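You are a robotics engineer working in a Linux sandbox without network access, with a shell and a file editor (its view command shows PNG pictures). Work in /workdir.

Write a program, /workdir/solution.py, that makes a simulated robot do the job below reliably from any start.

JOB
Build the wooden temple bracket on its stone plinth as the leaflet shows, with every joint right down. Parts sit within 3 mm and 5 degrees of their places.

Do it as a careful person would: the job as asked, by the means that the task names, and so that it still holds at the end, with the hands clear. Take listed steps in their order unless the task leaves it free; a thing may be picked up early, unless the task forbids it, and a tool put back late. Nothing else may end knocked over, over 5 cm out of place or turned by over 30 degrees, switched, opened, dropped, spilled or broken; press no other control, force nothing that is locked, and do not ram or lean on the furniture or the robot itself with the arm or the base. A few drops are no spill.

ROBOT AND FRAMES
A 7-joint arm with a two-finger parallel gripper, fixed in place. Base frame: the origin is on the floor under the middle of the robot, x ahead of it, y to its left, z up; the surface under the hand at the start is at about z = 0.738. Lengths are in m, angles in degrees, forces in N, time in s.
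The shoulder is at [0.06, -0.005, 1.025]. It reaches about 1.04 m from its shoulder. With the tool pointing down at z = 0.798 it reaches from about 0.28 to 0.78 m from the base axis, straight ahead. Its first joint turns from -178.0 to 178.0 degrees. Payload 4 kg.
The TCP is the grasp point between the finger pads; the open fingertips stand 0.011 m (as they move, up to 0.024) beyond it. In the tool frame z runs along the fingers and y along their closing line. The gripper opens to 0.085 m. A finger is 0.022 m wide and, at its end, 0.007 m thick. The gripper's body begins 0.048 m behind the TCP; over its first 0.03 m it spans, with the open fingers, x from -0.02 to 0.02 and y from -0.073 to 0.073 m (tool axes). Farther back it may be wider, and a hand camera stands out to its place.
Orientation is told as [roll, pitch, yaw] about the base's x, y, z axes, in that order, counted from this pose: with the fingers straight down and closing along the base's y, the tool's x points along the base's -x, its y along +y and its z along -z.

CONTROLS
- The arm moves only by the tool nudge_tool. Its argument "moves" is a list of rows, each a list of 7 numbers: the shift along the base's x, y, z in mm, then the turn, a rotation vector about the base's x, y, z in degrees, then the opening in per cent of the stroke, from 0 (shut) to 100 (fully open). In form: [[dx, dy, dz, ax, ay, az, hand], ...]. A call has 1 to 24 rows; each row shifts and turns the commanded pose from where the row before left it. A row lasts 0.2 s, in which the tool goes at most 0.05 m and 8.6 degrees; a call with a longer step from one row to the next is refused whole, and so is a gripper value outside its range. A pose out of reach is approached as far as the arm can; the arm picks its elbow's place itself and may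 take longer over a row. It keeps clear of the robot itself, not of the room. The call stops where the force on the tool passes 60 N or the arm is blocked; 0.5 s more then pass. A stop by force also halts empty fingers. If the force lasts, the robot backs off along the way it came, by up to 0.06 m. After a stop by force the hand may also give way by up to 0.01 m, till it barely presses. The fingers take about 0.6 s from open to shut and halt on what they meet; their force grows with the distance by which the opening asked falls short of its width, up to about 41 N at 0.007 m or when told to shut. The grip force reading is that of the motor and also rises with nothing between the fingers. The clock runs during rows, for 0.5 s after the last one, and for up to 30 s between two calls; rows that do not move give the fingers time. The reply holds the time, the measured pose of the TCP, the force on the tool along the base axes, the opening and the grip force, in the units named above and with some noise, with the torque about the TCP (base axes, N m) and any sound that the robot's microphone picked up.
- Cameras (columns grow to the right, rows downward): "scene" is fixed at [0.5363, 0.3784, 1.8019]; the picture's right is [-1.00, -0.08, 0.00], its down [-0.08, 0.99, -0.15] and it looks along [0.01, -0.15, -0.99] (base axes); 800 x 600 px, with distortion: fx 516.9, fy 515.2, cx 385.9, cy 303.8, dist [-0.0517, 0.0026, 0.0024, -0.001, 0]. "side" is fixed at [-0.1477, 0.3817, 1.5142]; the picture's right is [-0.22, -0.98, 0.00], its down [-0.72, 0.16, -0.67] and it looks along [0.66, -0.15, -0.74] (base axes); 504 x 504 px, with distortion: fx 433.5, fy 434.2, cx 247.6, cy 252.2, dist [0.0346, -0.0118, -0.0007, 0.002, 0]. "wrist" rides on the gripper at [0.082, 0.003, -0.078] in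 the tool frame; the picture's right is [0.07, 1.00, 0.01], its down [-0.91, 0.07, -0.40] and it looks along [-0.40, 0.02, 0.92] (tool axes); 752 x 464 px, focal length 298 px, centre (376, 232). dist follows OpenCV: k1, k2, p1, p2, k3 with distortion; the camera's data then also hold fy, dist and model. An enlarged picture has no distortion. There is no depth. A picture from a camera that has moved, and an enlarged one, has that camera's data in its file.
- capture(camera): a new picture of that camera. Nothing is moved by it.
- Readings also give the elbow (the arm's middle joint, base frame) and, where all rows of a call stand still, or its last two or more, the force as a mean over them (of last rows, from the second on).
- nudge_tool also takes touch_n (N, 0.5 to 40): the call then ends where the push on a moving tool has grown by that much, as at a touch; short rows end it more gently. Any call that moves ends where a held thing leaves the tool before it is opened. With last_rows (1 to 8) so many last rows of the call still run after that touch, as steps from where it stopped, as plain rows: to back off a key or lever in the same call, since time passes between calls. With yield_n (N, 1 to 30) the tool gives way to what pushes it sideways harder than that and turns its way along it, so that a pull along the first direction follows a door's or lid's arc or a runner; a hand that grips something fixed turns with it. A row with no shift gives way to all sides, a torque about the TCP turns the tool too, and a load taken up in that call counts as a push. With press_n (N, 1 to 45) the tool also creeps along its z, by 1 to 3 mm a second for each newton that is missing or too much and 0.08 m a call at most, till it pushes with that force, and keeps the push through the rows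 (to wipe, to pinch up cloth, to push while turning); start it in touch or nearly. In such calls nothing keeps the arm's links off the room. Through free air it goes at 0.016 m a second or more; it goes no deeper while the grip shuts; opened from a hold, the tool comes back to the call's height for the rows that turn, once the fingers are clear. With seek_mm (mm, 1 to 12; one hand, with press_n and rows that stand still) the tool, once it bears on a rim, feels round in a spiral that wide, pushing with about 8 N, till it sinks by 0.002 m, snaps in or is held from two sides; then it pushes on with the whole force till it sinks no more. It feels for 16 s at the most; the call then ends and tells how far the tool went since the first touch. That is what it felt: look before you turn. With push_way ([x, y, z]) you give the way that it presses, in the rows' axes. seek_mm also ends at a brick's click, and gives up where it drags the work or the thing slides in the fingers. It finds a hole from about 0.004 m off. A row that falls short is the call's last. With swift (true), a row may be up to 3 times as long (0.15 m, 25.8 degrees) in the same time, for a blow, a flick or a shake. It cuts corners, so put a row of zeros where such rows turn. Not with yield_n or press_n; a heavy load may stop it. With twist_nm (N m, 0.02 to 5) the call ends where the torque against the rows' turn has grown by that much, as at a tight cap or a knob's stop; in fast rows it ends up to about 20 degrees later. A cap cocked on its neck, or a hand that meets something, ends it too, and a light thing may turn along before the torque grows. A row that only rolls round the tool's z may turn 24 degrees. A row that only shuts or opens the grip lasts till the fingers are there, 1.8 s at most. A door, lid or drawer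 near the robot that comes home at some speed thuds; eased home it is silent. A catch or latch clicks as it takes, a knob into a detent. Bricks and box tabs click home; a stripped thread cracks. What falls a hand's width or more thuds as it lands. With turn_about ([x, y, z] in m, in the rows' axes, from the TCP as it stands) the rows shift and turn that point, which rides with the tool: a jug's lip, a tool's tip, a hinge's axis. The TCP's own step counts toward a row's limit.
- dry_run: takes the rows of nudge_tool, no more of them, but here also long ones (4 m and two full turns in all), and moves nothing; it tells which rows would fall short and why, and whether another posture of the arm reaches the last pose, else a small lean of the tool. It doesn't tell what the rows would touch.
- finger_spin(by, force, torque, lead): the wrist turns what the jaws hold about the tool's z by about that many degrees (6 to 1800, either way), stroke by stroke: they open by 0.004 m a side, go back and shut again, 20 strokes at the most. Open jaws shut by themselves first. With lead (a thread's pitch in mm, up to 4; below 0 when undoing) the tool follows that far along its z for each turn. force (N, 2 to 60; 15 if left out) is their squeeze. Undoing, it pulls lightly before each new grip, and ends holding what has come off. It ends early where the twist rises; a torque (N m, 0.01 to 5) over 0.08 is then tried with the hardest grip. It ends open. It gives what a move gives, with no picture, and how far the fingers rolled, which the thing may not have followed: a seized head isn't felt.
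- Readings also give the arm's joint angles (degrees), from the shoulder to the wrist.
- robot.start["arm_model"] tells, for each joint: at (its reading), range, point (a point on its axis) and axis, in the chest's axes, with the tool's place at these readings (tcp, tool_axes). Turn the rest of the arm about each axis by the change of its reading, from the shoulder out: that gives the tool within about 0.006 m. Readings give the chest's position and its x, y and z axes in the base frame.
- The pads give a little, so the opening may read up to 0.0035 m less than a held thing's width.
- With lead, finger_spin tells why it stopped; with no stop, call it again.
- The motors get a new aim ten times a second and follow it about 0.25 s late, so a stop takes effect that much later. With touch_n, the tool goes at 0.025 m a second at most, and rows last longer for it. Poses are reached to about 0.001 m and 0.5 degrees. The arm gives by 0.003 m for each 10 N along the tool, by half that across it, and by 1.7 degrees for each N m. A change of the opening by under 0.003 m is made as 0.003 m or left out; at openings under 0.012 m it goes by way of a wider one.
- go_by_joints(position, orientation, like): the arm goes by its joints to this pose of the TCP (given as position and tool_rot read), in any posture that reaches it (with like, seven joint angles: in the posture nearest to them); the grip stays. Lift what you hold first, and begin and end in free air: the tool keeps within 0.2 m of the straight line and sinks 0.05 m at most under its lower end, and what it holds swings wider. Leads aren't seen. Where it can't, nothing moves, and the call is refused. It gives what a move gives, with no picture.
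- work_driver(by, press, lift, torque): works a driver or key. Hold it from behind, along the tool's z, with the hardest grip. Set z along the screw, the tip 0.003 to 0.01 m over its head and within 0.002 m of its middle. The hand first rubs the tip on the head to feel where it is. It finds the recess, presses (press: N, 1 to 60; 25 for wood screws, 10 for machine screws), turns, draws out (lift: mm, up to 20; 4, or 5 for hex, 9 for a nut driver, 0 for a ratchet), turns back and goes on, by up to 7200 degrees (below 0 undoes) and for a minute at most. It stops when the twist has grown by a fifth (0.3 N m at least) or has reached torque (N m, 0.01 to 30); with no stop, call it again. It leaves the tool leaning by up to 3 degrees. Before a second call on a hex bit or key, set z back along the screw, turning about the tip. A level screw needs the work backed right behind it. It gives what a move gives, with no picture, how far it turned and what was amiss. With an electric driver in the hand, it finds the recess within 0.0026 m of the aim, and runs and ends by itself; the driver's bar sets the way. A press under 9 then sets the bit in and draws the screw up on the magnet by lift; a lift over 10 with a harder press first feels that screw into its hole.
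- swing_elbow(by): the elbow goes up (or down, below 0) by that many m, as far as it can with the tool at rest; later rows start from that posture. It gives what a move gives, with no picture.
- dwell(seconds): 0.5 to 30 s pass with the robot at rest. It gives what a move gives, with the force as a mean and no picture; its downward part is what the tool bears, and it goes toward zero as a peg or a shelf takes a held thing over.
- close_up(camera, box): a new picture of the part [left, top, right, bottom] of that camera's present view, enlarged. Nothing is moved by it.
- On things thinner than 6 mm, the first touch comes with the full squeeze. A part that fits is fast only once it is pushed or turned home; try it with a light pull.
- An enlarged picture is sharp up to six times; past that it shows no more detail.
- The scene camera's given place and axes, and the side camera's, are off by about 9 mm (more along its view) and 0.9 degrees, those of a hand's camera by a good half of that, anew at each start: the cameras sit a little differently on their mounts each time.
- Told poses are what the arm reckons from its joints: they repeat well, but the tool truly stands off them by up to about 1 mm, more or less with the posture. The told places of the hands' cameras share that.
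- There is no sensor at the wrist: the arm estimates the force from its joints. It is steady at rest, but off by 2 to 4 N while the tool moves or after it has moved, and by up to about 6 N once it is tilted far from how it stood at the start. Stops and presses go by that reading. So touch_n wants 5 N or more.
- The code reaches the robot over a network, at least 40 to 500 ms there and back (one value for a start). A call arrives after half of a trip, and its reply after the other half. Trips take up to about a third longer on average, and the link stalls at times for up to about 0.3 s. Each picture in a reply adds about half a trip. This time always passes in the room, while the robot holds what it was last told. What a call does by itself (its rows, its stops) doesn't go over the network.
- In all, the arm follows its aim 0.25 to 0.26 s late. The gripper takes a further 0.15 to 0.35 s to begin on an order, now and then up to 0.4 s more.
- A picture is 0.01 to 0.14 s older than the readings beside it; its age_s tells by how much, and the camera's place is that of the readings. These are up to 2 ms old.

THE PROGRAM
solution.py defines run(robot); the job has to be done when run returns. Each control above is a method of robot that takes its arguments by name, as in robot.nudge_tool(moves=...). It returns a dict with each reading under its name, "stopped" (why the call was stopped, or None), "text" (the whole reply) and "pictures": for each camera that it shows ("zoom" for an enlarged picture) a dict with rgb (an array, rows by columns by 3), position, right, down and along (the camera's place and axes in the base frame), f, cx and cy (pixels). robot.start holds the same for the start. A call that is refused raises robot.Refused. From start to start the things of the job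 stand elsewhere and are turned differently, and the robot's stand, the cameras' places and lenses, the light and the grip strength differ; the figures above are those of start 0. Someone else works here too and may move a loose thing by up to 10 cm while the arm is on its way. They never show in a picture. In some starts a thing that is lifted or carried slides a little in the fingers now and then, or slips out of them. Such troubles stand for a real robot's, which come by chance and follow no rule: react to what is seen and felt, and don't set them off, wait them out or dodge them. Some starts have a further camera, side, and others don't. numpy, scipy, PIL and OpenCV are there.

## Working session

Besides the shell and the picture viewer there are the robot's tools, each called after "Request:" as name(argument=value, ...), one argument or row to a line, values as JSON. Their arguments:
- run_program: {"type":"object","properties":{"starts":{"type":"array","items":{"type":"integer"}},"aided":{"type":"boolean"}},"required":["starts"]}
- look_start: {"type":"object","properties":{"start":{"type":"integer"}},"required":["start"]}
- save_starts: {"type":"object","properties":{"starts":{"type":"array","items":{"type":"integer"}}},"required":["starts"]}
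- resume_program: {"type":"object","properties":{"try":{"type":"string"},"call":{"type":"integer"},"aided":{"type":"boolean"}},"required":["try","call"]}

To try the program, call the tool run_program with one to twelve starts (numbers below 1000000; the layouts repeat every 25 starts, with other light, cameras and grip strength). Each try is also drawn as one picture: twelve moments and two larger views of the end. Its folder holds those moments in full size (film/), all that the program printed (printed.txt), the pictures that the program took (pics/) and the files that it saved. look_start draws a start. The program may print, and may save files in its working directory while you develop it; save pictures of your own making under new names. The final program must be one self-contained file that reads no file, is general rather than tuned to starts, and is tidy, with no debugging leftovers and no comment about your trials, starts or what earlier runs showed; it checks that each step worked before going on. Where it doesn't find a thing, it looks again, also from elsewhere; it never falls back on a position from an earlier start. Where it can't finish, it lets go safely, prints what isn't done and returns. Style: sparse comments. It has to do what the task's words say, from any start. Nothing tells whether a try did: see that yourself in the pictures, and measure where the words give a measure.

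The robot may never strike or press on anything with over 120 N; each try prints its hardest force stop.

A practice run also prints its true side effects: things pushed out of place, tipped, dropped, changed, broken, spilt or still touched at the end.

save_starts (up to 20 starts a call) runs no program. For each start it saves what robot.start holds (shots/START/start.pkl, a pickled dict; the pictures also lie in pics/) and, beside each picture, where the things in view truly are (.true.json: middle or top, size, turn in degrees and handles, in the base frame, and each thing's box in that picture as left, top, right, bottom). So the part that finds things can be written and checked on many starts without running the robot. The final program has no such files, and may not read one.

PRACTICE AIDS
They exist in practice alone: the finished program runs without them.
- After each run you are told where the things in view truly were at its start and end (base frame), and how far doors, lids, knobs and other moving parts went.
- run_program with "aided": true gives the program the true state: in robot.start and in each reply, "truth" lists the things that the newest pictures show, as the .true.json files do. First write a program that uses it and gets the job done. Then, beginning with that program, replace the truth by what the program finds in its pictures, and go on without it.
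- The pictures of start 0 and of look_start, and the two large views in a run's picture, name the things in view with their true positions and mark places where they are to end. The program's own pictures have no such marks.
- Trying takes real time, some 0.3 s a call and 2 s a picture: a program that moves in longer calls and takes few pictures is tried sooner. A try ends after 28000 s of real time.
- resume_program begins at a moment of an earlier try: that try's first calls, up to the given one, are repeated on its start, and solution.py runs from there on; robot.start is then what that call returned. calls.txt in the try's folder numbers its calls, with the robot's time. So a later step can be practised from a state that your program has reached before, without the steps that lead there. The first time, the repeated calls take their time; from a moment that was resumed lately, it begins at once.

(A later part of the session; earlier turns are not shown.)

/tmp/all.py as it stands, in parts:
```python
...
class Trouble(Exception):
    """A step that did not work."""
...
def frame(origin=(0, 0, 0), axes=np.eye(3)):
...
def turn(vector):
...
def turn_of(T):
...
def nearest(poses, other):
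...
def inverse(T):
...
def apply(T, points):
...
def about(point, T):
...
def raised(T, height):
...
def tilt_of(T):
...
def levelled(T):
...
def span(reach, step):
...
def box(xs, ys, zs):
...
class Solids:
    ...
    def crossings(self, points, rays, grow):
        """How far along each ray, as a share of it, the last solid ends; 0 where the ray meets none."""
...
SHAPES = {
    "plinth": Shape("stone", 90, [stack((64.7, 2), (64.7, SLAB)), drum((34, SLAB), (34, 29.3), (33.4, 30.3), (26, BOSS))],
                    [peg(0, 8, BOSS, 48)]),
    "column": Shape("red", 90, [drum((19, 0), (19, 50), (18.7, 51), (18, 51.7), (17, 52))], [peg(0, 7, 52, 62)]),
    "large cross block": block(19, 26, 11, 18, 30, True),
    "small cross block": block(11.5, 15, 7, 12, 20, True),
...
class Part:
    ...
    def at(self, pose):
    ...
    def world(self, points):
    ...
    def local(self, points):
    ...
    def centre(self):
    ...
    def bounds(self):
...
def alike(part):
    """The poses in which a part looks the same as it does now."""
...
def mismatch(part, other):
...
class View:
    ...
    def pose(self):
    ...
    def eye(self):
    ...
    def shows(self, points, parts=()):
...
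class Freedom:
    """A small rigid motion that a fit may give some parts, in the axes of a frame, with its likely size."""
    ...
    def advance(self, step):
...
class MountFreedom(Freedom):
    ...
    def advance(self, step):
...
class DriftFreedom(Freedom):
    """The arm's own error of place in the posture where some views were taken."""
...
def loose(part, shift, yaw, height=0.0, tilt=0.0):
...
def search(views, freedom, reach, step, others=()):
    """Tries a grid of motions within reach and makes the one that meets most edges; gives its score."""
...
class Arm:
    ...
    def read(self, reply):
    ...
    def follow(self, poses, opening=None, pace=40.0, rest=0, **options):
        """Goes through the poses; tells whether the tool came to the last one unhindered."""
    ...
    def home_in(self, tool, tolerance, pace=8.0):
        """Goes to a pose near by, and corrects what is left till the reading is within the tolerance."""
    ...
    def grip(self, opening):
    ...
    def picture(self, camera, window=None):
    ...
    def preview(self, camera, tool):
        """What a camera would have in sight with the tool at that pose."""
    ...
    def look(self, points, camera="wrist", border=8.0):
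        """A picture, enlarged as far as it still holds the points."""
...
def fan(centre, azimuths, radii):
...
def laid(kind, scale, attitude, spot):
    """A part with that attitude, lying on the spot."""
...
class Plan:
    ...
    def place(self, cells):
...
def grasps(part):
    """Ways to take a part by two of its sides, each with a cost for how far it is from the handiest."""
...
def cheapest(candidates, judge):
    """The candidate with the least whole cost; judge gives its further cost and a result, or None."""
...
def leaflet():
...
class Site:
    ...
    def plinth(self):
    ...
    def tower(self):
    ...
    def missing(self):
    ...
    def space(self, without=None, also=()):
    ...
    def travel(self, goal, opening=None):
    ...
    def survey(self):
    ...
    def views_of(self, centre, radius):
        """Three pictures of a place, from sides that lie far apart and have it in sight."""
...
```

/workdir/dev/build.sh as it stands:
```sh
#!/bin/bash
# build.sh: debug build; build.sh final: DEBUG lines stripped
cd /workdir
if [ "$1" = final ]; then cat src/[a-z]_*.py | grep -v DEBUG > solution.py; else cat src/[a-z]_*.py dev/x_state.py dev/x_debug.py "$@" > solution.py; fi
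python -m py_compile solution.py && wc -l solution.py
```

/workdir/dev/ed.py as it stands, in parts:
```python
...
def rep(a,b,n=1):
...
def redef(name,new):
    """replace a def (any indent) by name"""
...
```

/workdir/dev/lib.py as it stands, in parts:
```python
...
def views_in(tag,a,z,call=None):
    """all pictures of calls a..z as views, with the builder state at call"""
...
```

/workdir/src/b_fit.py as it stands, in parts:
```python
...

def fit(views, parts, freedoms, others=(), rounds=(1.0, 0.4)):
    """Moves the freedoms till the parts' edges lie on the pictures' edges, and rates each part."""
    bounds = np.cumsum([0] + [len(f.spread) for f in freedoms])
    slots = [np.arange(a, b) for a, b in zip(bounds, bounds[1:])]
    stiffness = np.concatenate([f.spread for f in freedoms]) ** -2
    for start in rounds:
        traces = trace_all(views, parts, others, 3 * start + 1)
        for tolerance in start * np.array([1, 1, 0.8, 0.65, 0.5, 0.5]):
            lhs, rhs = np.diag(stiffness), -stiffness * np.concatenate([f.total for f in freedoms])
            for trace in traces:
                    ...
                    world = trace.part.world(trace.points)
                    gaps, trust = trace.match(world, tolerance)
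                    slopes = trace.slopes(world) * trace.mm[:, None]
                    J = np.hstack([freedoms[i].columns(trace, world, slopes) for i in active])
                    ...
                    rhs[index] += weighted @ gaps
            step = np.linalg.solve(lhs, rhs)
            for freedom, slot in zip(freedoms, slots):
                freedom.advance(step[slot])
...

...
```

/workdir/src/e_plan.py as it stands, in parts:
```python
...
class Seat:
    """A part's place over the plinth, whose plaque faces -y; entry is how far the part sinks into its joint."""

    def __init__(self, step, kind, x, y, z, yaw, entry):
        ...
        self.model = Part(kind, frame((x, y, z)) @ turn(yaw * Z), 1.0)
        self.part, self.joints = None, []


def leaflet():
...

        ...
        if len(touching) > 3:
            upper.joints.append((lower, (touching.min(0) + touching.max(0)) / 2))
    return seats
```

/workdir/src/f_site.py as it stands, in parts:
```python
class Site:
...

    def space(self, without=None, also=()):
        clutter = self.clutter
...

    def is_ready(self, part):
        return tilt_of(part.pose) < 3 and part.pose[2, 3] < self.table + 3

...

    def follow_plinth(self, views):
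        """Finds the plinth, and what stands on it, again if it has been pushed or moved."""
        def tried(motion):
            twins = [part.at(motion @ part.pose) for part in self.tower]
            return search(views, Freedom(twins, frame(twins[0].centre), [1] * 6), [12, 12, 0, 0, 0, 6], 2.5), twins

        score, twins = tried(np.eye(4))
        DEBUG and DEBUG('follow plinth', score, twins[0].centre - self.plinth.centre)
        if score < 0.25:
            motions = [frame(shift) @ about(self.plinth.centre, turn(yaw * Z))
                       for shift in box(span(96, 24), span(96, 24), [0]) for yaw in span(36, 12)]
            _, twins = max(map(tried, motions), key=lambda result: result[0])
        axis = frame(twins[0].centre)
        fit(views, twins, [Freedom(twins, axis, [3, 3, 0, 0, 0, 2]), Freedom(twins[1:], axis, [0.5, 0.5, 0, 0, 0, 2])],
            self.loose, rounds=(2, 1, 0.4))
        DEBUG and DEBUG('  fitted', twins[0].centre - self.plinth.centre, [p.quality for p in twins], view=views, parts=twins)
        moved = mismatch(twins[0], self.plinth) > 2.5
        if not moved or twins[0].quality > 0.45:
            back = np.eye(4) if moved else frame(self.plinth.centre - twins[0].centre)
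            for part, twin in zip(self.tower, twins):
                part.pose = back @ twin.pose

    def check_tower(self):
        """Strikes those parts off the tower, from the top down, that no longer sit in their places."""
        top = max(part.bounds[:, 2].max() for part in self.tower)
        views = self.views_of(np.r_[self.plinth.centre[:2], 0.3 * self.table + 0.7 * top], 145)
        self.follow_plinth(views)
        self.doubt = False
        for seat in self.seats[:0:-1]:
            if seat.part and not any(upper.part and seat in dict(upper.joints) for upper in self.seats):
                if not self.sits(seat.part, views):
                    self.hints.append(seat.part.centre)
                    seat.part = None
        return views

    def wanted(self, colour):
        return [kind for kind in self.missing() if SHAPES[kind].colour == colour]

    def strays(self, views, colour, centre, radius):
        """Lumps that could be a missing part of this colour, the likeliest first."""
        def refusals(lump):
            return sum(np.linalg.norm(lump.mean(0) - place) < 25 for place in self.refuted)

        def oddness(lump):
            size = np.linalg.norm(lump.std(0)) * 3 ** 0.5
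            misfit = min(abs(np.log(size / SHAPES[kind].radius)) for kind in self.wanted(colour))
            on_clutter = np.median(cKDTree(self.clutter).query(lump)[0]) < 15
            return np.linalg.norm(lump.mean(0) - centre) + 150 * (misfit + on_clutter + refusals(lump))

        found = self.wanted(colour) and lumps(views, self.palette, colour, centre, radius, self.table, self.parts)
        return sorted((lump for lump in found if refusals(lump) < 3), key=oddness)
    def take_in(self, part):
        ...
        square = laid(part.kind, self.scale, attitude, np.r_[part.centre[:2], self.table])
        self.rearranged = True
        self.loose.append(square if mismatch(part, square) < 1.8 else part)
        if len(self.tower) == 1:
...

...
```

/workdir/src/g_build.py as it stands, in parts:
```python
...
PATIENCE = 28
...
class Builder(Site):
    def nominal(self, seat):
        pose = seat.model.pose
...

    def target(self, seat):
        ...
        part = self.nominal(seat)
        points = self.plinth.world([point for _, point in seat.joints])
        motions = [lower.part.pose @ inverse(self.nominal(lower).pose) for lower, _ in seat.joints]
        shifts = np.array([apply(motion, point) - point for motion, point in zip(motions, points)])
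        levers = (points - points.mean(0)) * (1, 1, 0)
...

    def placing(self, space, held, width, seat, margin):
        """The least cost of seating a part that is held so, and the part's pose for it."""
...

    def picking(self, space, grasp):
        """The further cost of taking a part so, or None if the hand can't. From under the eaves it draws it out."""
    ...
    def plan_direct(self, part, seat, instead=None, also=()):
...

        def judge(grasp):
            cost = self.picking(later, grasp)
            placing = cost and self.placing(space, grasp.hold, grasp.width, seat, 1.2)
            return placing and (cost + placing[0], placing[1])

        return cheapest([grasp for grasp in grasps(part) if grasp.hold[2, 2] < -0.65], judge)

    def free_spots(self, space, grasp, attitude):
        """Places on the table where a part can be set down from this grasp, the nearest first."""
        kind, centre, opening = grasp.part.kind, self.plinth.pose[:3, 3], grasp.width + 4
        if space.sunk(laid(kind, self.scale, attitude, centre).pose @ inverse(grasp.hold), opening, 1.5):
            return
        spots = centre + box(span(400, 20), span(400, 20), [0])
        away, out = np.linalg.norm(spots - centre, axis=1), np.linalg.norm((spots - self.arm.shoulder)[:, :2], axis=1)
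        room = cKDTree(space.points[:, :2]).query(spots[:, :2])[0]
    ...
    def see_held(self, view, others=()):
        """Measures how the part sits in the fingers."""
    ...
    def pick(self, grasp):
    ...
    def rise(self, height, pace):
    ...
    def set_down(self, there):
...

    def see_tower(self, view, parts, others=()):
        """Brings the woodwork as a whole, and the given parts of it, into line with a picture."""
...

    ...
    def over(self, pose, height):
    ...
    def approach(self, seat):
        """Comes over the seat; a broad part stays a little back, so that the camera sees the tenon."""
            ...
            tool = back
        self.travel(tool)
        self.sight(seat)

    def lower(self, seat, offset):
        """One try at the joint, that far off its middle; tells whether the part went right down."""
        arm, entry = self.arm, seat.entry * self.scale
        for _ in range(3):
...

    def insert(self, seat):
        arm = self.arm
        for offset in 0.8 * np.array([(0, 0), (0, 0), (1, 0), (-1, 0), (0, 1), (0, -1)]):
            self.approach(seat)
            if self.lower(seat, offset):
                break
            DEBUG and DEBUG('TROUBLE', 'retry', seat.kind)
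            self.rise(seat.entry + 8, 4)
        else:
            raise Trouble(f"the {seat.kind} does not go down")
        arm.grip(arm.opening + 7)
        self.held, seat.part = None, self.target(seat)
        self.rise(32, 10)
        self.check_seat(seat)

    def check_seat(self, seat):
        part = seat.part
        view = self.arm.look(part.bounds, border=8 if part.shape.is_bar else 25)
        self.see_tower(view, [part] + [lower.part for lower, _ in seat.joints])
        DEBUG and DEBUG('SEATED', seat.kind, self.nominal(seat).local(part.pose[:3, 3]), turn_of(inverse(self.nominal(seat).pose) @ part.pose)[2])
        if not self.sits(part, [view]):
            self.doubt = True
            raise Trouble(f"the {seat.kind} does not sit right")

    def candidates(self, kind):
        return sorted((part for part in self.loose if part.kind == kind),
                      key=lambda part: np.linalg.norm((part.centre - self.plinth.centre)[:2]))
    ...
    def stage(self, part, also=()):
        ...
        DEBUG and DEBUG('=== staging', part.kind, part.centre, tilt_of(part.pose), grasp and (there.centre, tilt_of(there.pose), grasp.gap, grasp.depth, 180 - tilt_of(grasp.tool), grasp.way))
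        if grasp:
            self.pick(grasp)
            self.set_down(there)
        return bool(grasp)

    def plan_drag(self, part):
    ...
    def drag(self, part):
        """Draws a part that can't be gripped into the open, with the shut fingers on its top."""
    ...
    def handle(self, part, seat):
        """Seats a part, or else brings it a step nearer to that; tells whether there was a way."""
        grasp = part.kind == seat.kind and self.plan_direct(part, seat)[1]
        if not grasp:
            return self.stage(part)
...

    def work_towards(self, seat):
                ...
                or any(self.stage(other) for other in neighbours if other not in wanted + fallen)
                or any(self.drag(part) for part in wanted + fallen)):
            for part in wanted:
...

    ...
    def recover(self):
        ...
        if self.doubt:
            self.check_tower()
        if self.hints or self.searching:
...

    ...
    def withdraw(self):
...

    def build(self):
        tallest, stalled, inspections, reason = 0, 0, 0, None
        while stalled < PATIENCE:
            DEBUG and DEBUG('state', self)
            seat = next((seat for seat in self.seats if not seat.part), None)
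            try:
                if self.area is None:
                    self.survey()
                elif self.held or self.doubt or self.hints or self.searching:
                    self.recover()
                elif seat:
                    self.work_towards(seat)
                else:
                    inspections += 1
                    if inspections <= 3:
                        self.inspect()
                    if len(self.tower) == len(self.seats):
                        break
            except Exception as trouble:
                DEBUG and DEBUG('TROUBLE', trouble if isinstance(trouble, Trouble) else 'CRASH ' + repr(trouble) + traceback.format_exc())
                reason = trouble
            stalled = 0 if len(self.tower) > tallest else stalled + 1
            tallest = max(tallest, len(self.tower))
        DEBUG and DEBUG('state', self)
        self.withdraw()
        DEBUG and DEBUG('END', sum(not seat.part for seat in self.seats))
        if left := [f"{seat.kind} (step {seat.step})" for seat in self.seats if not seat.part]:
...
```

View /tmp/m.png

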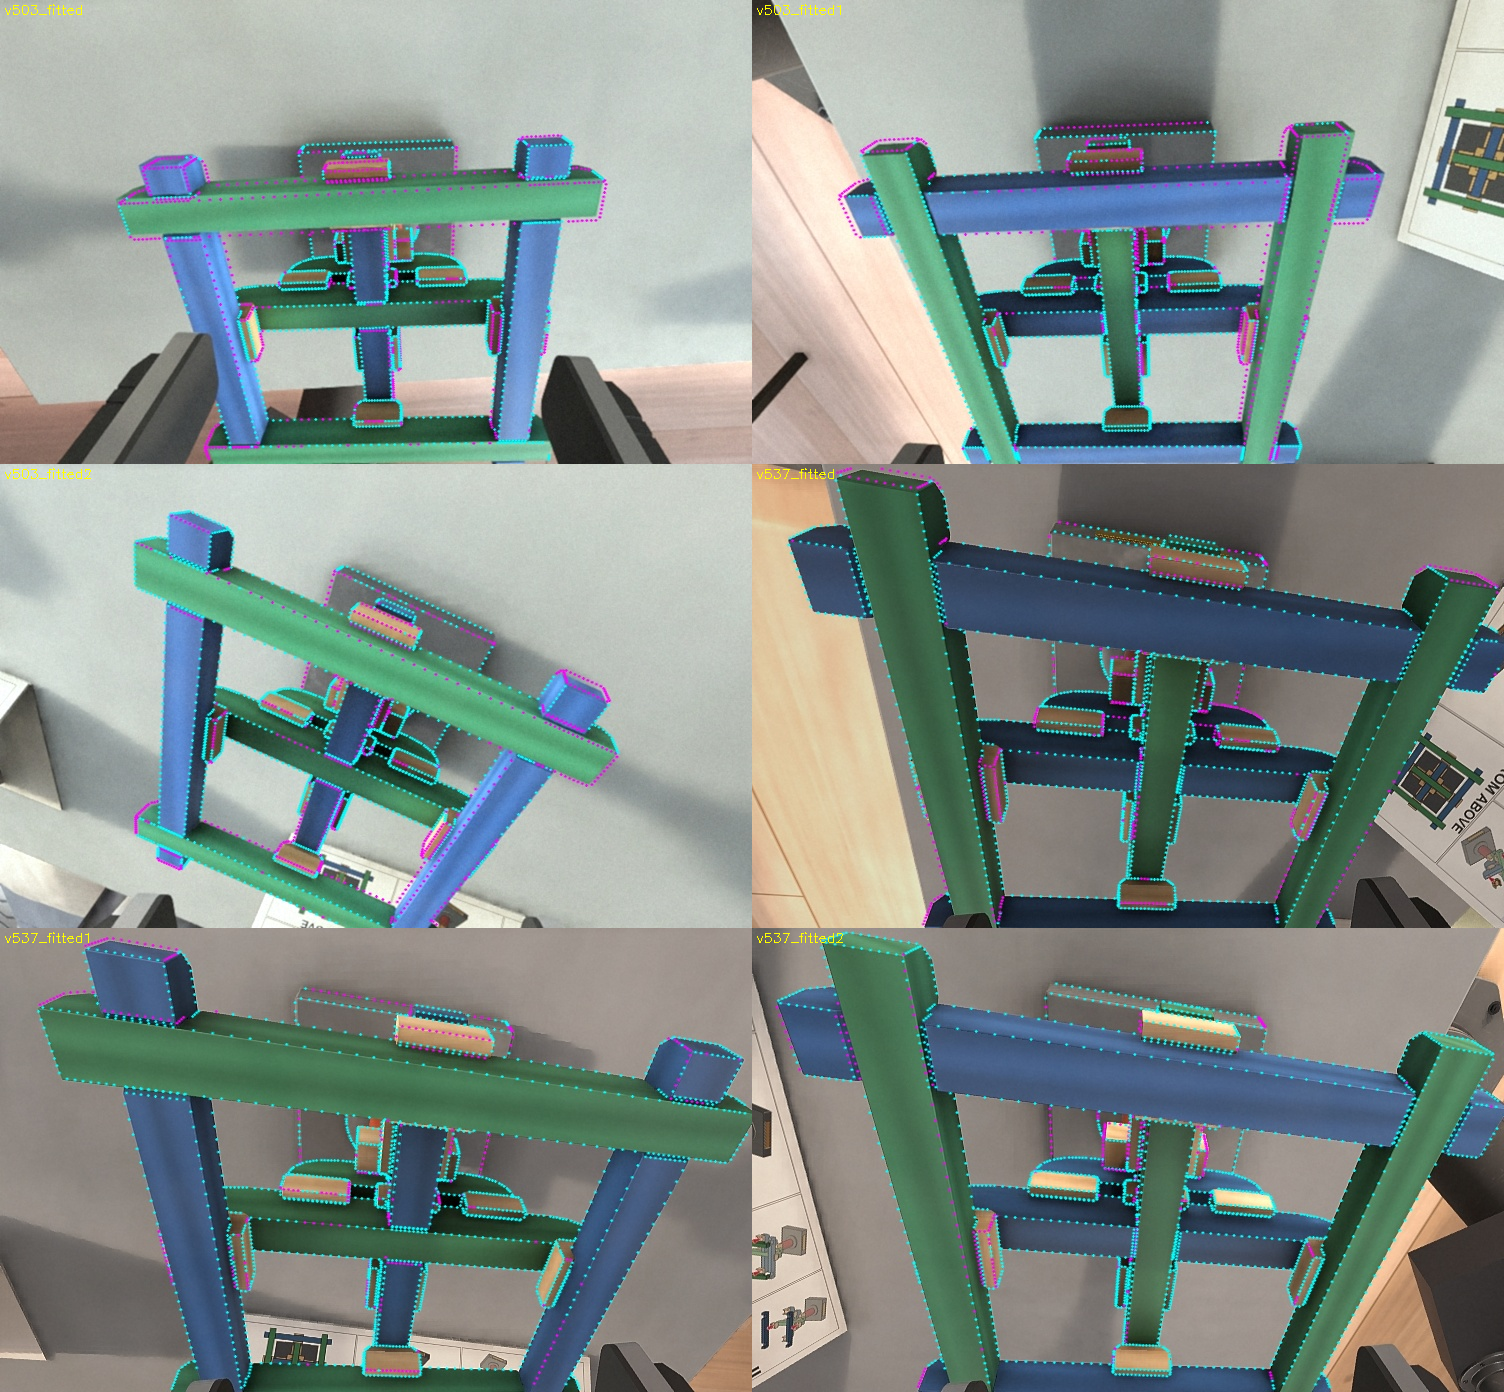

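```bash
cd /workdir; cp -r src /tmp/src_022; cat > /tmp/e.py <<'E'
from ed import *
rep('''def fit(views, parts, freedoms, others=(), rounds=(1.0, 0.4)):
''','''class Tie:
    """A joint that keeps two parts together within its play; a bar may slide along a block's groove."""

    def __init__(self, upper, lower, on_upper, on_lower):
        ways = [Y] if upper.shape.is_bar and not lower.shape.is_bar else [X, Y]
        self.upper, self.lower, self.ways = upper, lower, np.repeat(ways, len(on_upper), axis=0) @ upper.pose[:3, :3].T
        self.on_upper, self.on_lower = np.tile([on_upper, on_lower], (len(ways), 1))
        self.slack = np.clip(self.gaps(), -0.6, 0.6)

    def gaps(self):
        return ((self.lower.world(self.on_lower) - self.upper.world(self.on_upper)) * self.ways).sum(1)

    def columns(self, freedom):
        sign = (self.upper in freedom.parts) - (self.lower in freedom.parts)
        if not sign:
            return np.zeros((len(self.ways), len(freedom.spread)))
        return sign * freedom.columns(None, self.upper.world(self.on_upper), self.ways)


def fit(views, parts, freedoms, others=(), rounds=(1.0, 0.4), ties=()):
''')
rep('''            step = np.linalg.solve(lhs, rhs)
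''','''            for tie in ties:
                J = np.hstack([tie.columns(freedom) for freedom in freedoms])
                lhs += J.T @ J / 0.4 ** 2
                rhs += J.T @ (tie.gaps() - tie.slack) / 0.4 ** 2
            step = np.linalg.solve(lhs, rhs)
''')
rep('''            upper.joints.append((lower, (touching.min(0) + touching.max(0)) / 2))
''','''            upper.joints[lower] = np.array([touching.min(0), touching.max(0)])
''')
rep('''        self.part, self.joints = None, []
''','''        self.bite = entry / 2 if "green" in kind else entry
        self.part, self.joints, self.tries = None, {}, 0
''')
rep('''    """A part's place over the plinth, whose plaque faces -y; entry is how far the part sinks into its joint."""
''','''    """A part's place over the plinth, whose plaque faces -y. It sinks in by entry, and its joints guide it for bite."""
''')
rep('''        points = self.plinth.world([point for _, point in seat.joints])
        motions = [lower.part.pose @ inverse(self.nominal(lower).pose) for lower, _ in seat.joints]
''','''        points = self.plinth.world([patch.mean(0) for patch in seat.joints.values()])
        motions = [lower.part.pose @ inverse(self.nominal(lower).pose) for lower in seat.joints]
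''')
# move nominal/target into Site
import re
g=open('/workdir/src/g_build.py').read()
i,j=g.index('    def nominal('),g.index('    def placing(')
block=g[i:j]; open('/workdir/src/g_build.py','w').write(g[:i]+g[j:])
rep('''    def space(self, without''',block+'''    def space(self, without''')
redef('see_tower','''
    def see_tower(self, view, seats, others=()):
        """Brings the woodwork into line with a picture; tells whether it, and the parts in these seats, are in place."""
        twins = {seat: seat.part.at(seat.part.pose) for seat in self.seats[len(self.tower) > 1:] if seat.part}
        others = [*others, *self.loose] + [self.plinth] * (len(self.tower) > 1)
        group, axis = list(twins.values()), frame(self.plinth.centre)
        search([view], Freedom(group, axis, [1] * 6), [2, 2, 0, 0, 0, 0], 0.7, others)
        self.fit_tower([view], twins, [Freedom(group, axis, [0.7, 0.7, 0, 0, 0, 0.05])], others)
        quality = np.average([p.quality for p in group], weights=[p.evidence + 1e-6 for p in group])
        DEBUG and DEBUG('tower', group[-1].centre - self.tower[-1].centre, quality, [twins[s].quality for s in seats if s in twins], view=view, parts=group + others)
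        if quality < 0.55 or any(twins[s].quality < 0.45 and twins[s].evidence > 25 for s in seats if s in twins):
            return False
        for seat, twin in twins.items():
            seat.part.pose = twin.pose
        return True
''')
redef('sight','''
    def sight(self, seat):
        """Sees the held part and its seat in one picture; gives the part and the picture."""
        part = self.held.at(self.arm.pose @ self.held.pose)
        view = self.arm.look(np.vstack([part.bounds, self.nominal(seat).bounds]), border=8 if part.shape.is_bar else 22)
        part = self.see_held(view, self.tower)
        DEBUG and DEBUG('  sight', (lambda T: (T[:3, 3], turn_of(T)))(inverse(nearest(alike(self.target(seat)), part.pose)) @ part.pose), 'F', self.arm.force)
        return part, view
''')
rep('''        self.travel(tool)
        self.sight(seat)
''','''        self.travel(tool)
        part, view = self.sight(seat)
        if not self.see_tower(view, seat.joints, [part]):
            self.doubt = True
            raise Trouble("the tower is not as it was")
''')
redef('lower','''
    def eased(self, seat, goal):
        """The goal, brought a little towards square, so that the joints below come to the middle of their play."""
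        nominal, along = self.nominal(seat), 0.4
        if seat.kind == "green beam":
            shifts = [below.part.centre - self.nominal(below).centre for below in self.seats if below.step == 10]
            nominal, along = nominal.at(frame(np.mean(shifts, axis=0)) @ nominal.pose), 2.5
        step = inverse(goal) @ nearest(alike(nominal), goal)
        limits = np.array([along, 0.4, 0])
        return goal @ frame(np.clip(step[:3, 3], -limits, limits)) @ turn(np.clip(turn_of(step)[2], -0.5, 0.5) * Z)

    def lower(self, seat, offset, wiggle=0.9):
        """One try at the joint, that far off its middle; tells whether the part went right down."""
        arm, entry, bite = self.arm, seat.entry * self.scale, seat.bite * self.scale
        for _ in range(3):
            goal, before = self.goal(seat), self.held.bounds
            start = goal.pose @ frame(np.r_[offset, 0])
            arm.follow([self.over(start, entry + 8)], pace=15)
            arm.home_in(self.over(start, entry + 3), 0.6)
            self.sight(seat)
            if np.abs(apply(arm.pose, self.held.bounds) - apply(arm.pose, before)).max(0) @ (1, 1, 0.4) < 1:
                break
        # The part circles a little while the chamfers meet.
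        poses = [self.over(start, bite + 1)]
        for k, share in enumerate(np.linspace(0.08, 1, 15)):
            sway = fan(np.zeros(3), [90 * k], [wiggle * min(1, 5 * share, 3 - 3 * share)])[0]
            poses.append(self.over(start @ frame(sway), bite + 0.5 - 4.5 * share))
        end = self.eased(seat, goal.pose)
        arm.follow(poses + [self.over(end, 1), self.over(end, 0)], pace=3,
                   touch_n=8 if seat.model.pose[:2, 3].any() else 14, rest=1)
        part, view = self.sight(seat)
        self.trial = part.centre[2] - goal.centre[2], view, part  # DEBUG
        return part.centre[2] - goal.centre[2] < 2.5 and self.see_tower(view, seat.joints, [part])
''')
redef('insert','''
    def insert(self, seat):
        arm = self.arm
        for _ in range(3):
            self.approach(seat)
            seat.tries += 1
            if self.lower(seat, fan(np.zeros(3), [135 * seat.tries], [0.8 * (seat.tries > 2)])[0, :2]):
                break
            DEBUG and DEBUG('TROUBLE', 'retry', seat.kind)
            self.rise(seat.entry + 8, 4)
        else:
            self.doubt = True
            raise Trouble(f"the {seat.kind} does not go down")
        part, target = self.held.at(arm.pose @ self.held.pose), self.target(seat)
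        arm.grip(arm.opening + 7)
        self.held, seat.part = None, part.at(levelled(nearest(alike(part), target.pose)))
        seat.part.pose[2, 3] = target.pose[2, 3]
        self.rise(32, 10)
        self.check_seat(seat)
''')
redef('check_seat','''
    def check_seat(self, seat):
        part = seat.part
        view = self.arm.look(part.bounds, border=8 if part.shape.is_bar else 25)
        if not (self.see_tower(view, [seat, *seat.joints]) and self.sits(part, [view])):
            self.doubt = True
            raise Trouble(f"the {seat.kind} does not sit right")
        DEBUG and DEBUG('SEATED', seat.kind, self.nominal(seat).local(part.pose[:3, 3]), turn_of(inverse(self.nominal(seat).pose) @ part.pose)[2])
        # One of a green beam's laps is behind the hand, so it takes a look from all round.
        self.doubt = seat.kind == "green beam"
''')
redef('sits','''
    def refit(self, part, views):
        twin = part.at(part.pose)
        fit(views, [twin], [loose(twin, 2, 2, 2, 2)], [p for p in self.parts if p is not part])
        DEBUG and DEBUG('sits', part.kind, twin.quality, twin.evidence, twin.centre - part.centre, (twin.bounds - part.bounds)[:, 2].max())
        return twin

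    def sits(self, part, views, least=0.6):
        """Whether a part of the tower is there and right down."""
        twin = self.refit(part, views)
        lifts = (twin.bounds - part.bounds)[:, 2]
        return twin.evidence < 20 or twin.quality > least and lifts.mean() < 2 and lifts.max() < 3.5

    def fit_tower(self, views, twins, freedoms, others, rounds=(1.0, 0.4)):
        """Fits stand-ins for the parts in some seats, each free within the play of its joints."""
        ties = [Tie(twins[upper], twins[lower], upper.model.local(patch), lower.model.local(patch))
                for upper in twins for lower, patch in upper.joints.items() if lower in twins]
        plays = [loose(twin, 1, 1.5) for seat, twin in twins.items() if seat.joints]
        fit(views, list(twins.values()), freedoms + plays, others, rounds, ties)
''')
redef('follow_plinth','''
    def follow_plinth(self, views):
        """Finds the plinth, and what stands on it, again if it has been pushed or moved."""
        def tried(motion):
            twins = {seat: seat.part.at(motion @ seat.part.pose) for seat in self.seats if seat.part}
            whole = Freedom(twins.values(), frame(twins[base].centre), [3, 3, 0, 0, 0, 2])
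            return search(views, whole, [12, 12, 0, 0, 0, 6], 2.5), twins, whole

        base = self.seats[0]
        score, twins, whole = tried(np.eye(4))
        if score < 0.25:
            motions = [frame(shift) @ about(self.plinth.centre, turn(yaw * Z))
                       for shift in box(span(96, 24), span(96, 24), [0]) for yaw in span(36, 12)]
            _, twins, whole = max(map(tried, motions), key=lambda result: result[0])
        drifts = [DriftFreedom([view], 0.5) for view in views]
        self.fit_tower(views, twins, [whole] + drifts, self.loose, (2, 1, 0.4))
        DEBUG and DEBUG('  fitted', score, twins[base].centre - self.plinth.centre, [v.drift for v in views], [p.quality for p in whole.parts], view=views, parts=whole.parts)
        moved = mismatch(twins[base], self.plinth) > 2.5
        if not moved or twins[base].quality > 0.45:
            back = (self.plinth.centre - twins[base].centre) * (not moved)
            for seat, twin in list(twins.items())[0 if moved else 1:]:
                seat.part.pose = frame(back) @ twin.pose
            for drift in drifts:
                drift.advance(back)
''')
redef('check_tower','''
    def check_tower(self):
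        """Strikes those parts off the tower, from the top down, that no longer sit in their places."""
        top = max(part.bounds[:, 2].max() for part in self.tower)
        views = self.views_of(np.r_[self.plinth.centre[:2], 0.2 * self.table + 0.8 * top], 145)
        self.follow_plinth(views)
        self.doubt = False
        for seat in self.seats[:0:-1]:
            above = [upper for upper in self.seats if upper.part and seat in upper.joints]
            if not seat.part or self.buried(seat.part) and seat.kind != "blue beam":
                continue
            # A part that is unaccounted for may hide some of this one.
            if not self.sits(seat.part, views, 0.33 if self.missing() else 0.6 if seat.part.shape.is_bar else 0.5):
                for other in above + [seat]:
                    self.unseat(other, views)
        return views

    def unseat(self, seat, views):
        """Takes a part off the list of those seated; it counts as a loose one if it lies near its place."""
        part, seat.part = seat.part, None
        self.hints.append(part.centre)
        reach = [7, 4, 7, 10, 9, 3] if part.shape.is_bar else [4, 4, 7, 12, 12, 8]
        search(views, Freedom([part], frame(part.centre, part.pose[:3, :3]), [1] * 6), reach, 2.0, self.parts)
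        twin = self.refit(part, views)
        DEBUG and DEBUG('TROUBLE', 'unseat', seat.kind, twin.quality)
        if twin.quality > 0.7:
            self.loose.append(twin)
''')
rep('''    def is_ready(self, part):''','''    def buried(self, part):
        """Whether another part lies on this one or close over it."""
        points = np.vstack([other.world(other.shape.skin) for other in self.parts if other is not part])
        points = points[np.linalg.norm(points - part.centre, axis=1) < part.radius + 8]
        return part.shape.crossings(part.local(points), -8 * part.pose[2, :3], -1.5).any()

    def is_ready(self, part):''')
rep('''        self.rearranged = True
        self.loose.append(square''','''        for seat in self.seats:
            if not seat.part and seat.kind == part.kind and all(lower.part for lower in seat.joints):
                if mismatch(part, self.target(seat)) < 2:
                    seat.part = self.target(seat)
                    return
        self.rearranged = True
        self.loose.append(square''')
rep('''        return cheapest([grasp for grasp in grasps(part) if grasp.hold[2, 2] < -0.65], judge)
''','''        return cheapest([grasp for grasp in grasps(part) if grasp.hold[2, 2] < -0.65], judge)

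    def in_sight(self, grasp):
        """Whether the camera sees an end, peg or notch of a bar that is held so, even after a slide."""
        shape, view = grasp.part.shape, self.arm.preview("wrist", np.eye(4))
        marks = shape.points[shape.sharp & (np.abs(shape.ways[:, 1]) > 0.9) & (shape.points[:, 2] > shape.body.high[2] - 1)]
        marks = grasp.part.at(grasp.hold).world(marks)
        return not shape.is_bar or ((marks[:, 0] > 12) & view.shows(marks + 12 * X)).any()
''')
rep('''            cost = self.picking(later, grasp)
''','''            cost = self.in_sight(grasp) and self.picking(later, grasp)
''')
rep('''        grasp = part.kind == seat.kind and self.plan_direct(part, seat)[1]
''','''        if self.buried(part):
            return False
        grasp = part.kind == seat.kind and not self.is_aloft(part) and self.plan_direct(part, seat)[1]
''')
rep('''    def is_ready(self, part):''','''    def is_aloft(self, part):
        return part.centre[2] > self.table + 75

    def is_ready(self, part):''')
rep('''        if grasp:
            self.pick(grasp)
            self.set_down(there)
''','''        if grasp:
            self.doubt = self.is_aloft(part)
            self.pick(grasp)
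            self.set_down(there)
''')
rep('''any(self.drag(part) for part in wanted + fallen)):''','''any(self.drag(part) for part in wanted + fallen if not self.is_aloft(part))):''')
redef('inspect','')
redef('build','''
    def build(self):
        tallest, stalled, reason = 0, 0, None
        while stalled < PATIENCE:
            DEBUG and DEBUG('state', self)
            seat = next((seat for seat in self.seats if not seat.part), None)
            try:
                if self.area is None:
                    self.survey()
                elif self.held or self.doubt or self.hints or self.searching:
                    self.recover()
                elif seat:
                    self.work_towards(seat)
                else:
                    break
            except Exception as trouble:
                DEBUG and DEBUG('TROUBLE', trouble if isinstance(trouble, Trouble) else 'CRASH ' + repr(trouble) + traceback.format_exc())
                reason = trouble
            stalled = 0 if len(self.tower) > tallest else stalled + 1
            tallest = max(tallest, len(self.tower))
        DEBUG and DEBUG('INSPECT', np.array([np.linalg.norm(s.part.centre - self.nominal(s).centre) for s in self.seats if s.part]))
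        self.withdraw()
        DEBUG and DEBUG('END', sum(not seat.part for seat in self.seats))
        if left := [f"{seat.kind} (step {seat.step})" for seat in self.seats if not seat.part]:
            print(f"Not done: {', '.join(left)}. The last trouble: {reason}.")
''')
E
cd dev; PYTHONPATH=. python /tmp/e.py; cd ..
cat > dev/x_trials.py <<'E'

_insert = Builder.insert
TRIAL_SEATS = {3: 1, 7: 1, 11: 1, 13: 1, 18: 1, 19: 1}
LIMIT = 3200
def insert(self, seat):
    k = self.seats.index(seat)
    if TRIAL_SEATS.pop(k, 0):
        if k in (3,):
            self.approach(seat); self.lower(seat, np.zeros(2)); z0 = self.trial[0]
            self.arm.follow([raised(self.arm.aim, -3)], pace=1, rest=2)
            part, view = self.sight(seat)
            DEBUG('TRIAL', 'touch', z0, part.centre[2] - self.nominal(seat).centre[2], self.arm.force)
            self.rise(seat.entry + 10, 4)
        else:
            for size, way in [(0, 0), (0.9, 0), (0.9, 90), (0.9, 180), (0.9, 270)] + [(1.4, 45), (1.4, 225)] * (k < 18):
                for wiggle in (0.9, 0.0):
                    self.approach(seat); f0 = self.arm.force
                    ok = self.lower(seat, fan(np.zeros(3), [way], [size])[0, :2], wiggle)
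                    DEBUG('TRIAL', k, size, way, wiggle, int(ok), self.trial[0], (self.arm.force - f0)[2])
                    self.rise(seat.entry + 8, 4)
    _insert(self, seat)
Builder.insert = insert
E
dev/build.sh dev/x_trials.py
cat > /tmp/t.py <<'E'
exec(open('/workdir/dev/lib.py').read())
def DEBUG(tag,*a,**k): print(tag,*[np.round(x,2) if not isinstance(x,str) else x for x in a])
for tag,call,a,z in [('22:23',495,496,503),('22:24',529,530,537),('22:10',432,433,440),('22:15',402,403,410)]:
    b,V=views_in(tag,a,z,call); V=list(V.values()); print('##',tag,b.call,len(V))
    new=leaflet()
    for s,o in zip(new,b.seats): s.part=o.part
    b.seats=new; b.views_of=lambda *a:V; t=time.time(); b.check_tower()
    print(np.array([np.linalg.norm(s.part.centre - b.nominal(s).centre) for s in b.seats if s.part]),time.time()-t,[(p.kind,b.buried(p)) for p in b.loose])
for kind in SHAPES:
    if SHAPES[kind].is_bar:
        p=laid(kind,1.06,np.eye(4),np.array([500,0,740.]))
        print(kind,sorted({(round(inverse(g.hold)[0,3]*-np.sign(g.hold[0,0])/-5)*5,round(180-tilt_of(g.hold))) for g in grasps(p) if g.cost<2 and b.in_sight(g)}))
E
python /tmp/t.py
```

```text
2301 solution.py
## 22:23 495 3
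  fitted 0.69 [ 0.32  0.3  -0.  ] [[ 0.34  0.14  1.19]
 [-0.34  0.27  0.93]
 [-0.02 -0.43  0.77]] [0.73 0.   0.93 0.9  0.98 0.83 0.95 0.77 0.86 0.93 0.88 0.95 0.89 0.94 0.89 0.9  0.97 0.95 0.99 0.98]
sits green beam 0.98 340.0 [ 0.   -0.04 -0.02] 0.11
sits green beam 0.99 381.25 [0.03 0.05 0.05] 0.19
sits blue beam 0.95 387.0 [-0.03 -0.03  0.16] 0.43
sits blue beam 0.97 387.25 [ 0.03  0.02 -0.01] 0.12
[0.   0.39 0.43 0.44 0.44 0.6  0.17 0.38 0.48 0.92 1.02 0.8  1.74 1.44 0.45 1.48 0.4  2.42 1.94 1.18] 0.7060010433197021 []
## 22:24 528 3
  fitted 0.79 [ 0.01  0.77 -0.  ] [[-0.55  0.14  0.13]
 [-0.01 -0.28  0.51]
 [ 0.56  0.12  0.7 ]] [0.69 0.   0.99 0.94 0.97 0.99 0.95 0.96 0.91 0.98 0.95 0.96 0.85 0.89 0.94 0.97 0.96 0.96 1.   0.99]
sits green beam 0.99 277.25 [-0.   -0.08  0.2 ] 0.48
sits green beam 1.0 369.0 [ 0.03 -0.02 -0.01] 0.08
sits blue beam 0.96 308.0 [-0.    0.   -0.03] 0.12
sits blue beam 0.97 313.75 [-0.    0.01  0.1 ] 0.25
[0.   0.87 0.95 1.44 1.3  1.24 1.67 1.07 1.35 1.01 1.05 1.14 0.99 1.01 0.89 0.92 1.16 0.85 0.9  1.3 ] 0.691096305847168 []
## 22:10 432 3
  fitted 0.59 [-0.25 -0.01 -0.  ] [[-0.15  0.36  0.41]
 [-0.14 -0.12  0.31]
 [ 0.3  -0.24 -0.24]] [0.53 0.91 0.87 0.76 0.94 0.86 0.89 0.95 0.82 0.97 0.91 0.93 0.76 0.86 0.83 0.89 0.11 0.35 0.48]
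sits green beam 0.63 286.0 [0.39 0.6  0.35] 1.39
sits blue beam 0.37 370.5 [ 1.31 -0.04 -1.9 ] 2.35
sits green beam 0.94 314.75 [0.39 0.89 0.29] 1.32
TROUBLE unseat green beam 0.94
sits blue beam 0.43 348.0 [-0.45  0.15  0.12] 0.94
TROUBLE unseat blue beam 0.43
sits blue beam 0.17 411.5 [-0.36 -0.43 -0.45] 2.96
sits blue beam 0.3 404.25 [-0.65  0.03 -0.71] -0.53
TROUBLE unseat blue beam 0.3
[0.   0.83 1.26 1.24 0.88 1.23 1.4  1.45 1.26 0.58 1.11 1.3  0.6  1.67 2.01 1.15] 1.240886926651001 [('green beam', np.False_), ('green beam', np.False_)]
## 22:15 402 3
  fitted 0.62 [-0.21  0.06 -0.  ] [[-0.51 -0.05  0.21]
 [ 0.28 -0.2   0.6 ]
 [ 0.23  0.24  0.83]] [0.54 0.95 0.9  0.85 0.95 0.8  0.85 0.84 0.84 0.9  0.89 0.89 0.44 0.89 0.93 0.95 0.57 0.51 0.45]
sits green beam 0.69 377.75 [-1.24  0.45  3.2 ] 5.72
sits green beam 0.7 380.75 [-1.33  0.36  1.67] 3.54
TROUBLE unseat green beam 0.7
sits blue beam 0.84 487.75 [-0.33  0.13  0.13] 3.53
sits blue beam 0.84 487.75 [-0.33  0.13  0.13] 0.72
TROUBLE unseat blue beam 0.84
sits blue beam 0.78 494.5 [-1.54  0.75  0.5 ] 5.87
sits blue beam 0.77 500.5 [ 0.17 -0.21  0.52] 1.17
TROUBLE unseat blue beam 0.77
[0.   0.77 0.91 1.58 1.34 1.61 1.85 1.01 1.13 1.74 1.68 1.26 3.32 1.13 1.12 2.73] 1.390256643295288 [('green beam', np.False_), ('blue beam', np.False_), ('blue beam', np.False_)]
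short blue arm [(-40, 30), (-35, 15), (-30, 0), (-25, 15), (20, 30), (25, 15), (30, 0), (35, 15)]
short green arm [(-40, 30), (-35, 15), (-30, 0), (-25, 15), (20, 30), (25, 15), (30, 0), (35, 15)]
long blue arm [(-55, 30), (-50, 15), (-45, 0), (-40, 15), (-40, 30), (-35, 15), (-30, 0), (-25, 15), (20, 30), (25, 15), (30, 0), (35, 15), (35, 30), (40, 15), (45, 0), (50, 15)]
long green arm [(-40, 30), (20, 30), (25, 15), (30, 0), (35, 15), (35, 30), (40, 15), (45, 0), (50, 15)]
blue beam [(-40, 30), (-10, 30), (-5, 15), (0, 0), (5, 15), (25, 15), (25, 30), (30, 0), (35, 15), (35, 30), (40, 15), (45, 0), (50, 15), (50, 30), (55, 15), (60, 0)]
green beam [(-10, 30), (25, 15), (25, 30), (30, 0), (35, 15), (35, 30), (40, 15), (45, 0), (50, 15), (50, 30), (55, 15), (60, 0)]
```

```bash
cd /workdir; ls; ls src dev; wc -l src/*.py solution.py; cat dev/x_trials.py
```

```text
__pycache__
dev
pics
runs
shots
solution.py
src
start0
dev:
base0.py
build.sh
calls.py
ed.py
ev.sh
known0.pkl
known1.pkl
known12.pkl
known13.pkl
known16.pkl
known22.pkl
known4.pkl
known6.pkl
known7.pkl
known9.pkl
lib.py
mont.py
prof.py
resume.sh
t1.py
t2.py
t3.py
t4.py
t5.py
x_collect.py
x_debug.py
x_hand.py
x_state.py
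x_trials.py

src:
a_geom.py
b_fit.py
c_arm.py
d_find.py
e_plan.py
f_site.py
g_build.py
z_run.py
   313 src/a_geom.py
   322 src/b_fit.py
   154 src/c_arm.py
   344 src/d_find.py
   192 src/e_plan.py
   419 src/f_site.py
   447 src/g_build.py
     4 src/z_run.py
  2301 solution.py
  4496 total

_insert = Builder.insert
TRIAL_SEATS = {3: 1, 7: 1, 11: 1, 13: 1, 18: 1, 19: 1}
LIMIT = 3200
def insert(self, seat):
    k = self.seats.index(seat)
    if TRIAL_SEATS.pop(k, 0):
        if k in (3,):
            self.approach(seat); self.lower(seat, np.zeros(2)); z0 = self.trial[0]
            self.arm.follow([raised(self.arm.aim, -3)], pace=1, rest=2)
            part, view = self.sight(seat)
            DEBUG('TRIAL', 'touch', z0, part.centre[2] - self.nominal(seat).centre[2], self.arm.force)
            self.rise(seat.entry + 10, 4)
        else:
            for size, way in [(0, 0), (0.9, 0), (0.9, 90), (0.9, 180), (0.9, 270)] + [(1.4, 45), (1.4, 225)] * (k < 18):
                for wiggle in (0.9, 0.0):
                    self.approach(seat); f0 = self.arm.force
                    ok = self.lower(seat, fan(np.zeros(3), [way], [size])[0, :2], wiggle)
                    DEBUG('TRIAL', k, size, way, wiggle, int(ok), self.trial[0], (self.arm.force - f0)[2])
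                    self.rise(seat.entry + 8, 4)
    _insert(self, seat)
Builder.insert = insert
```

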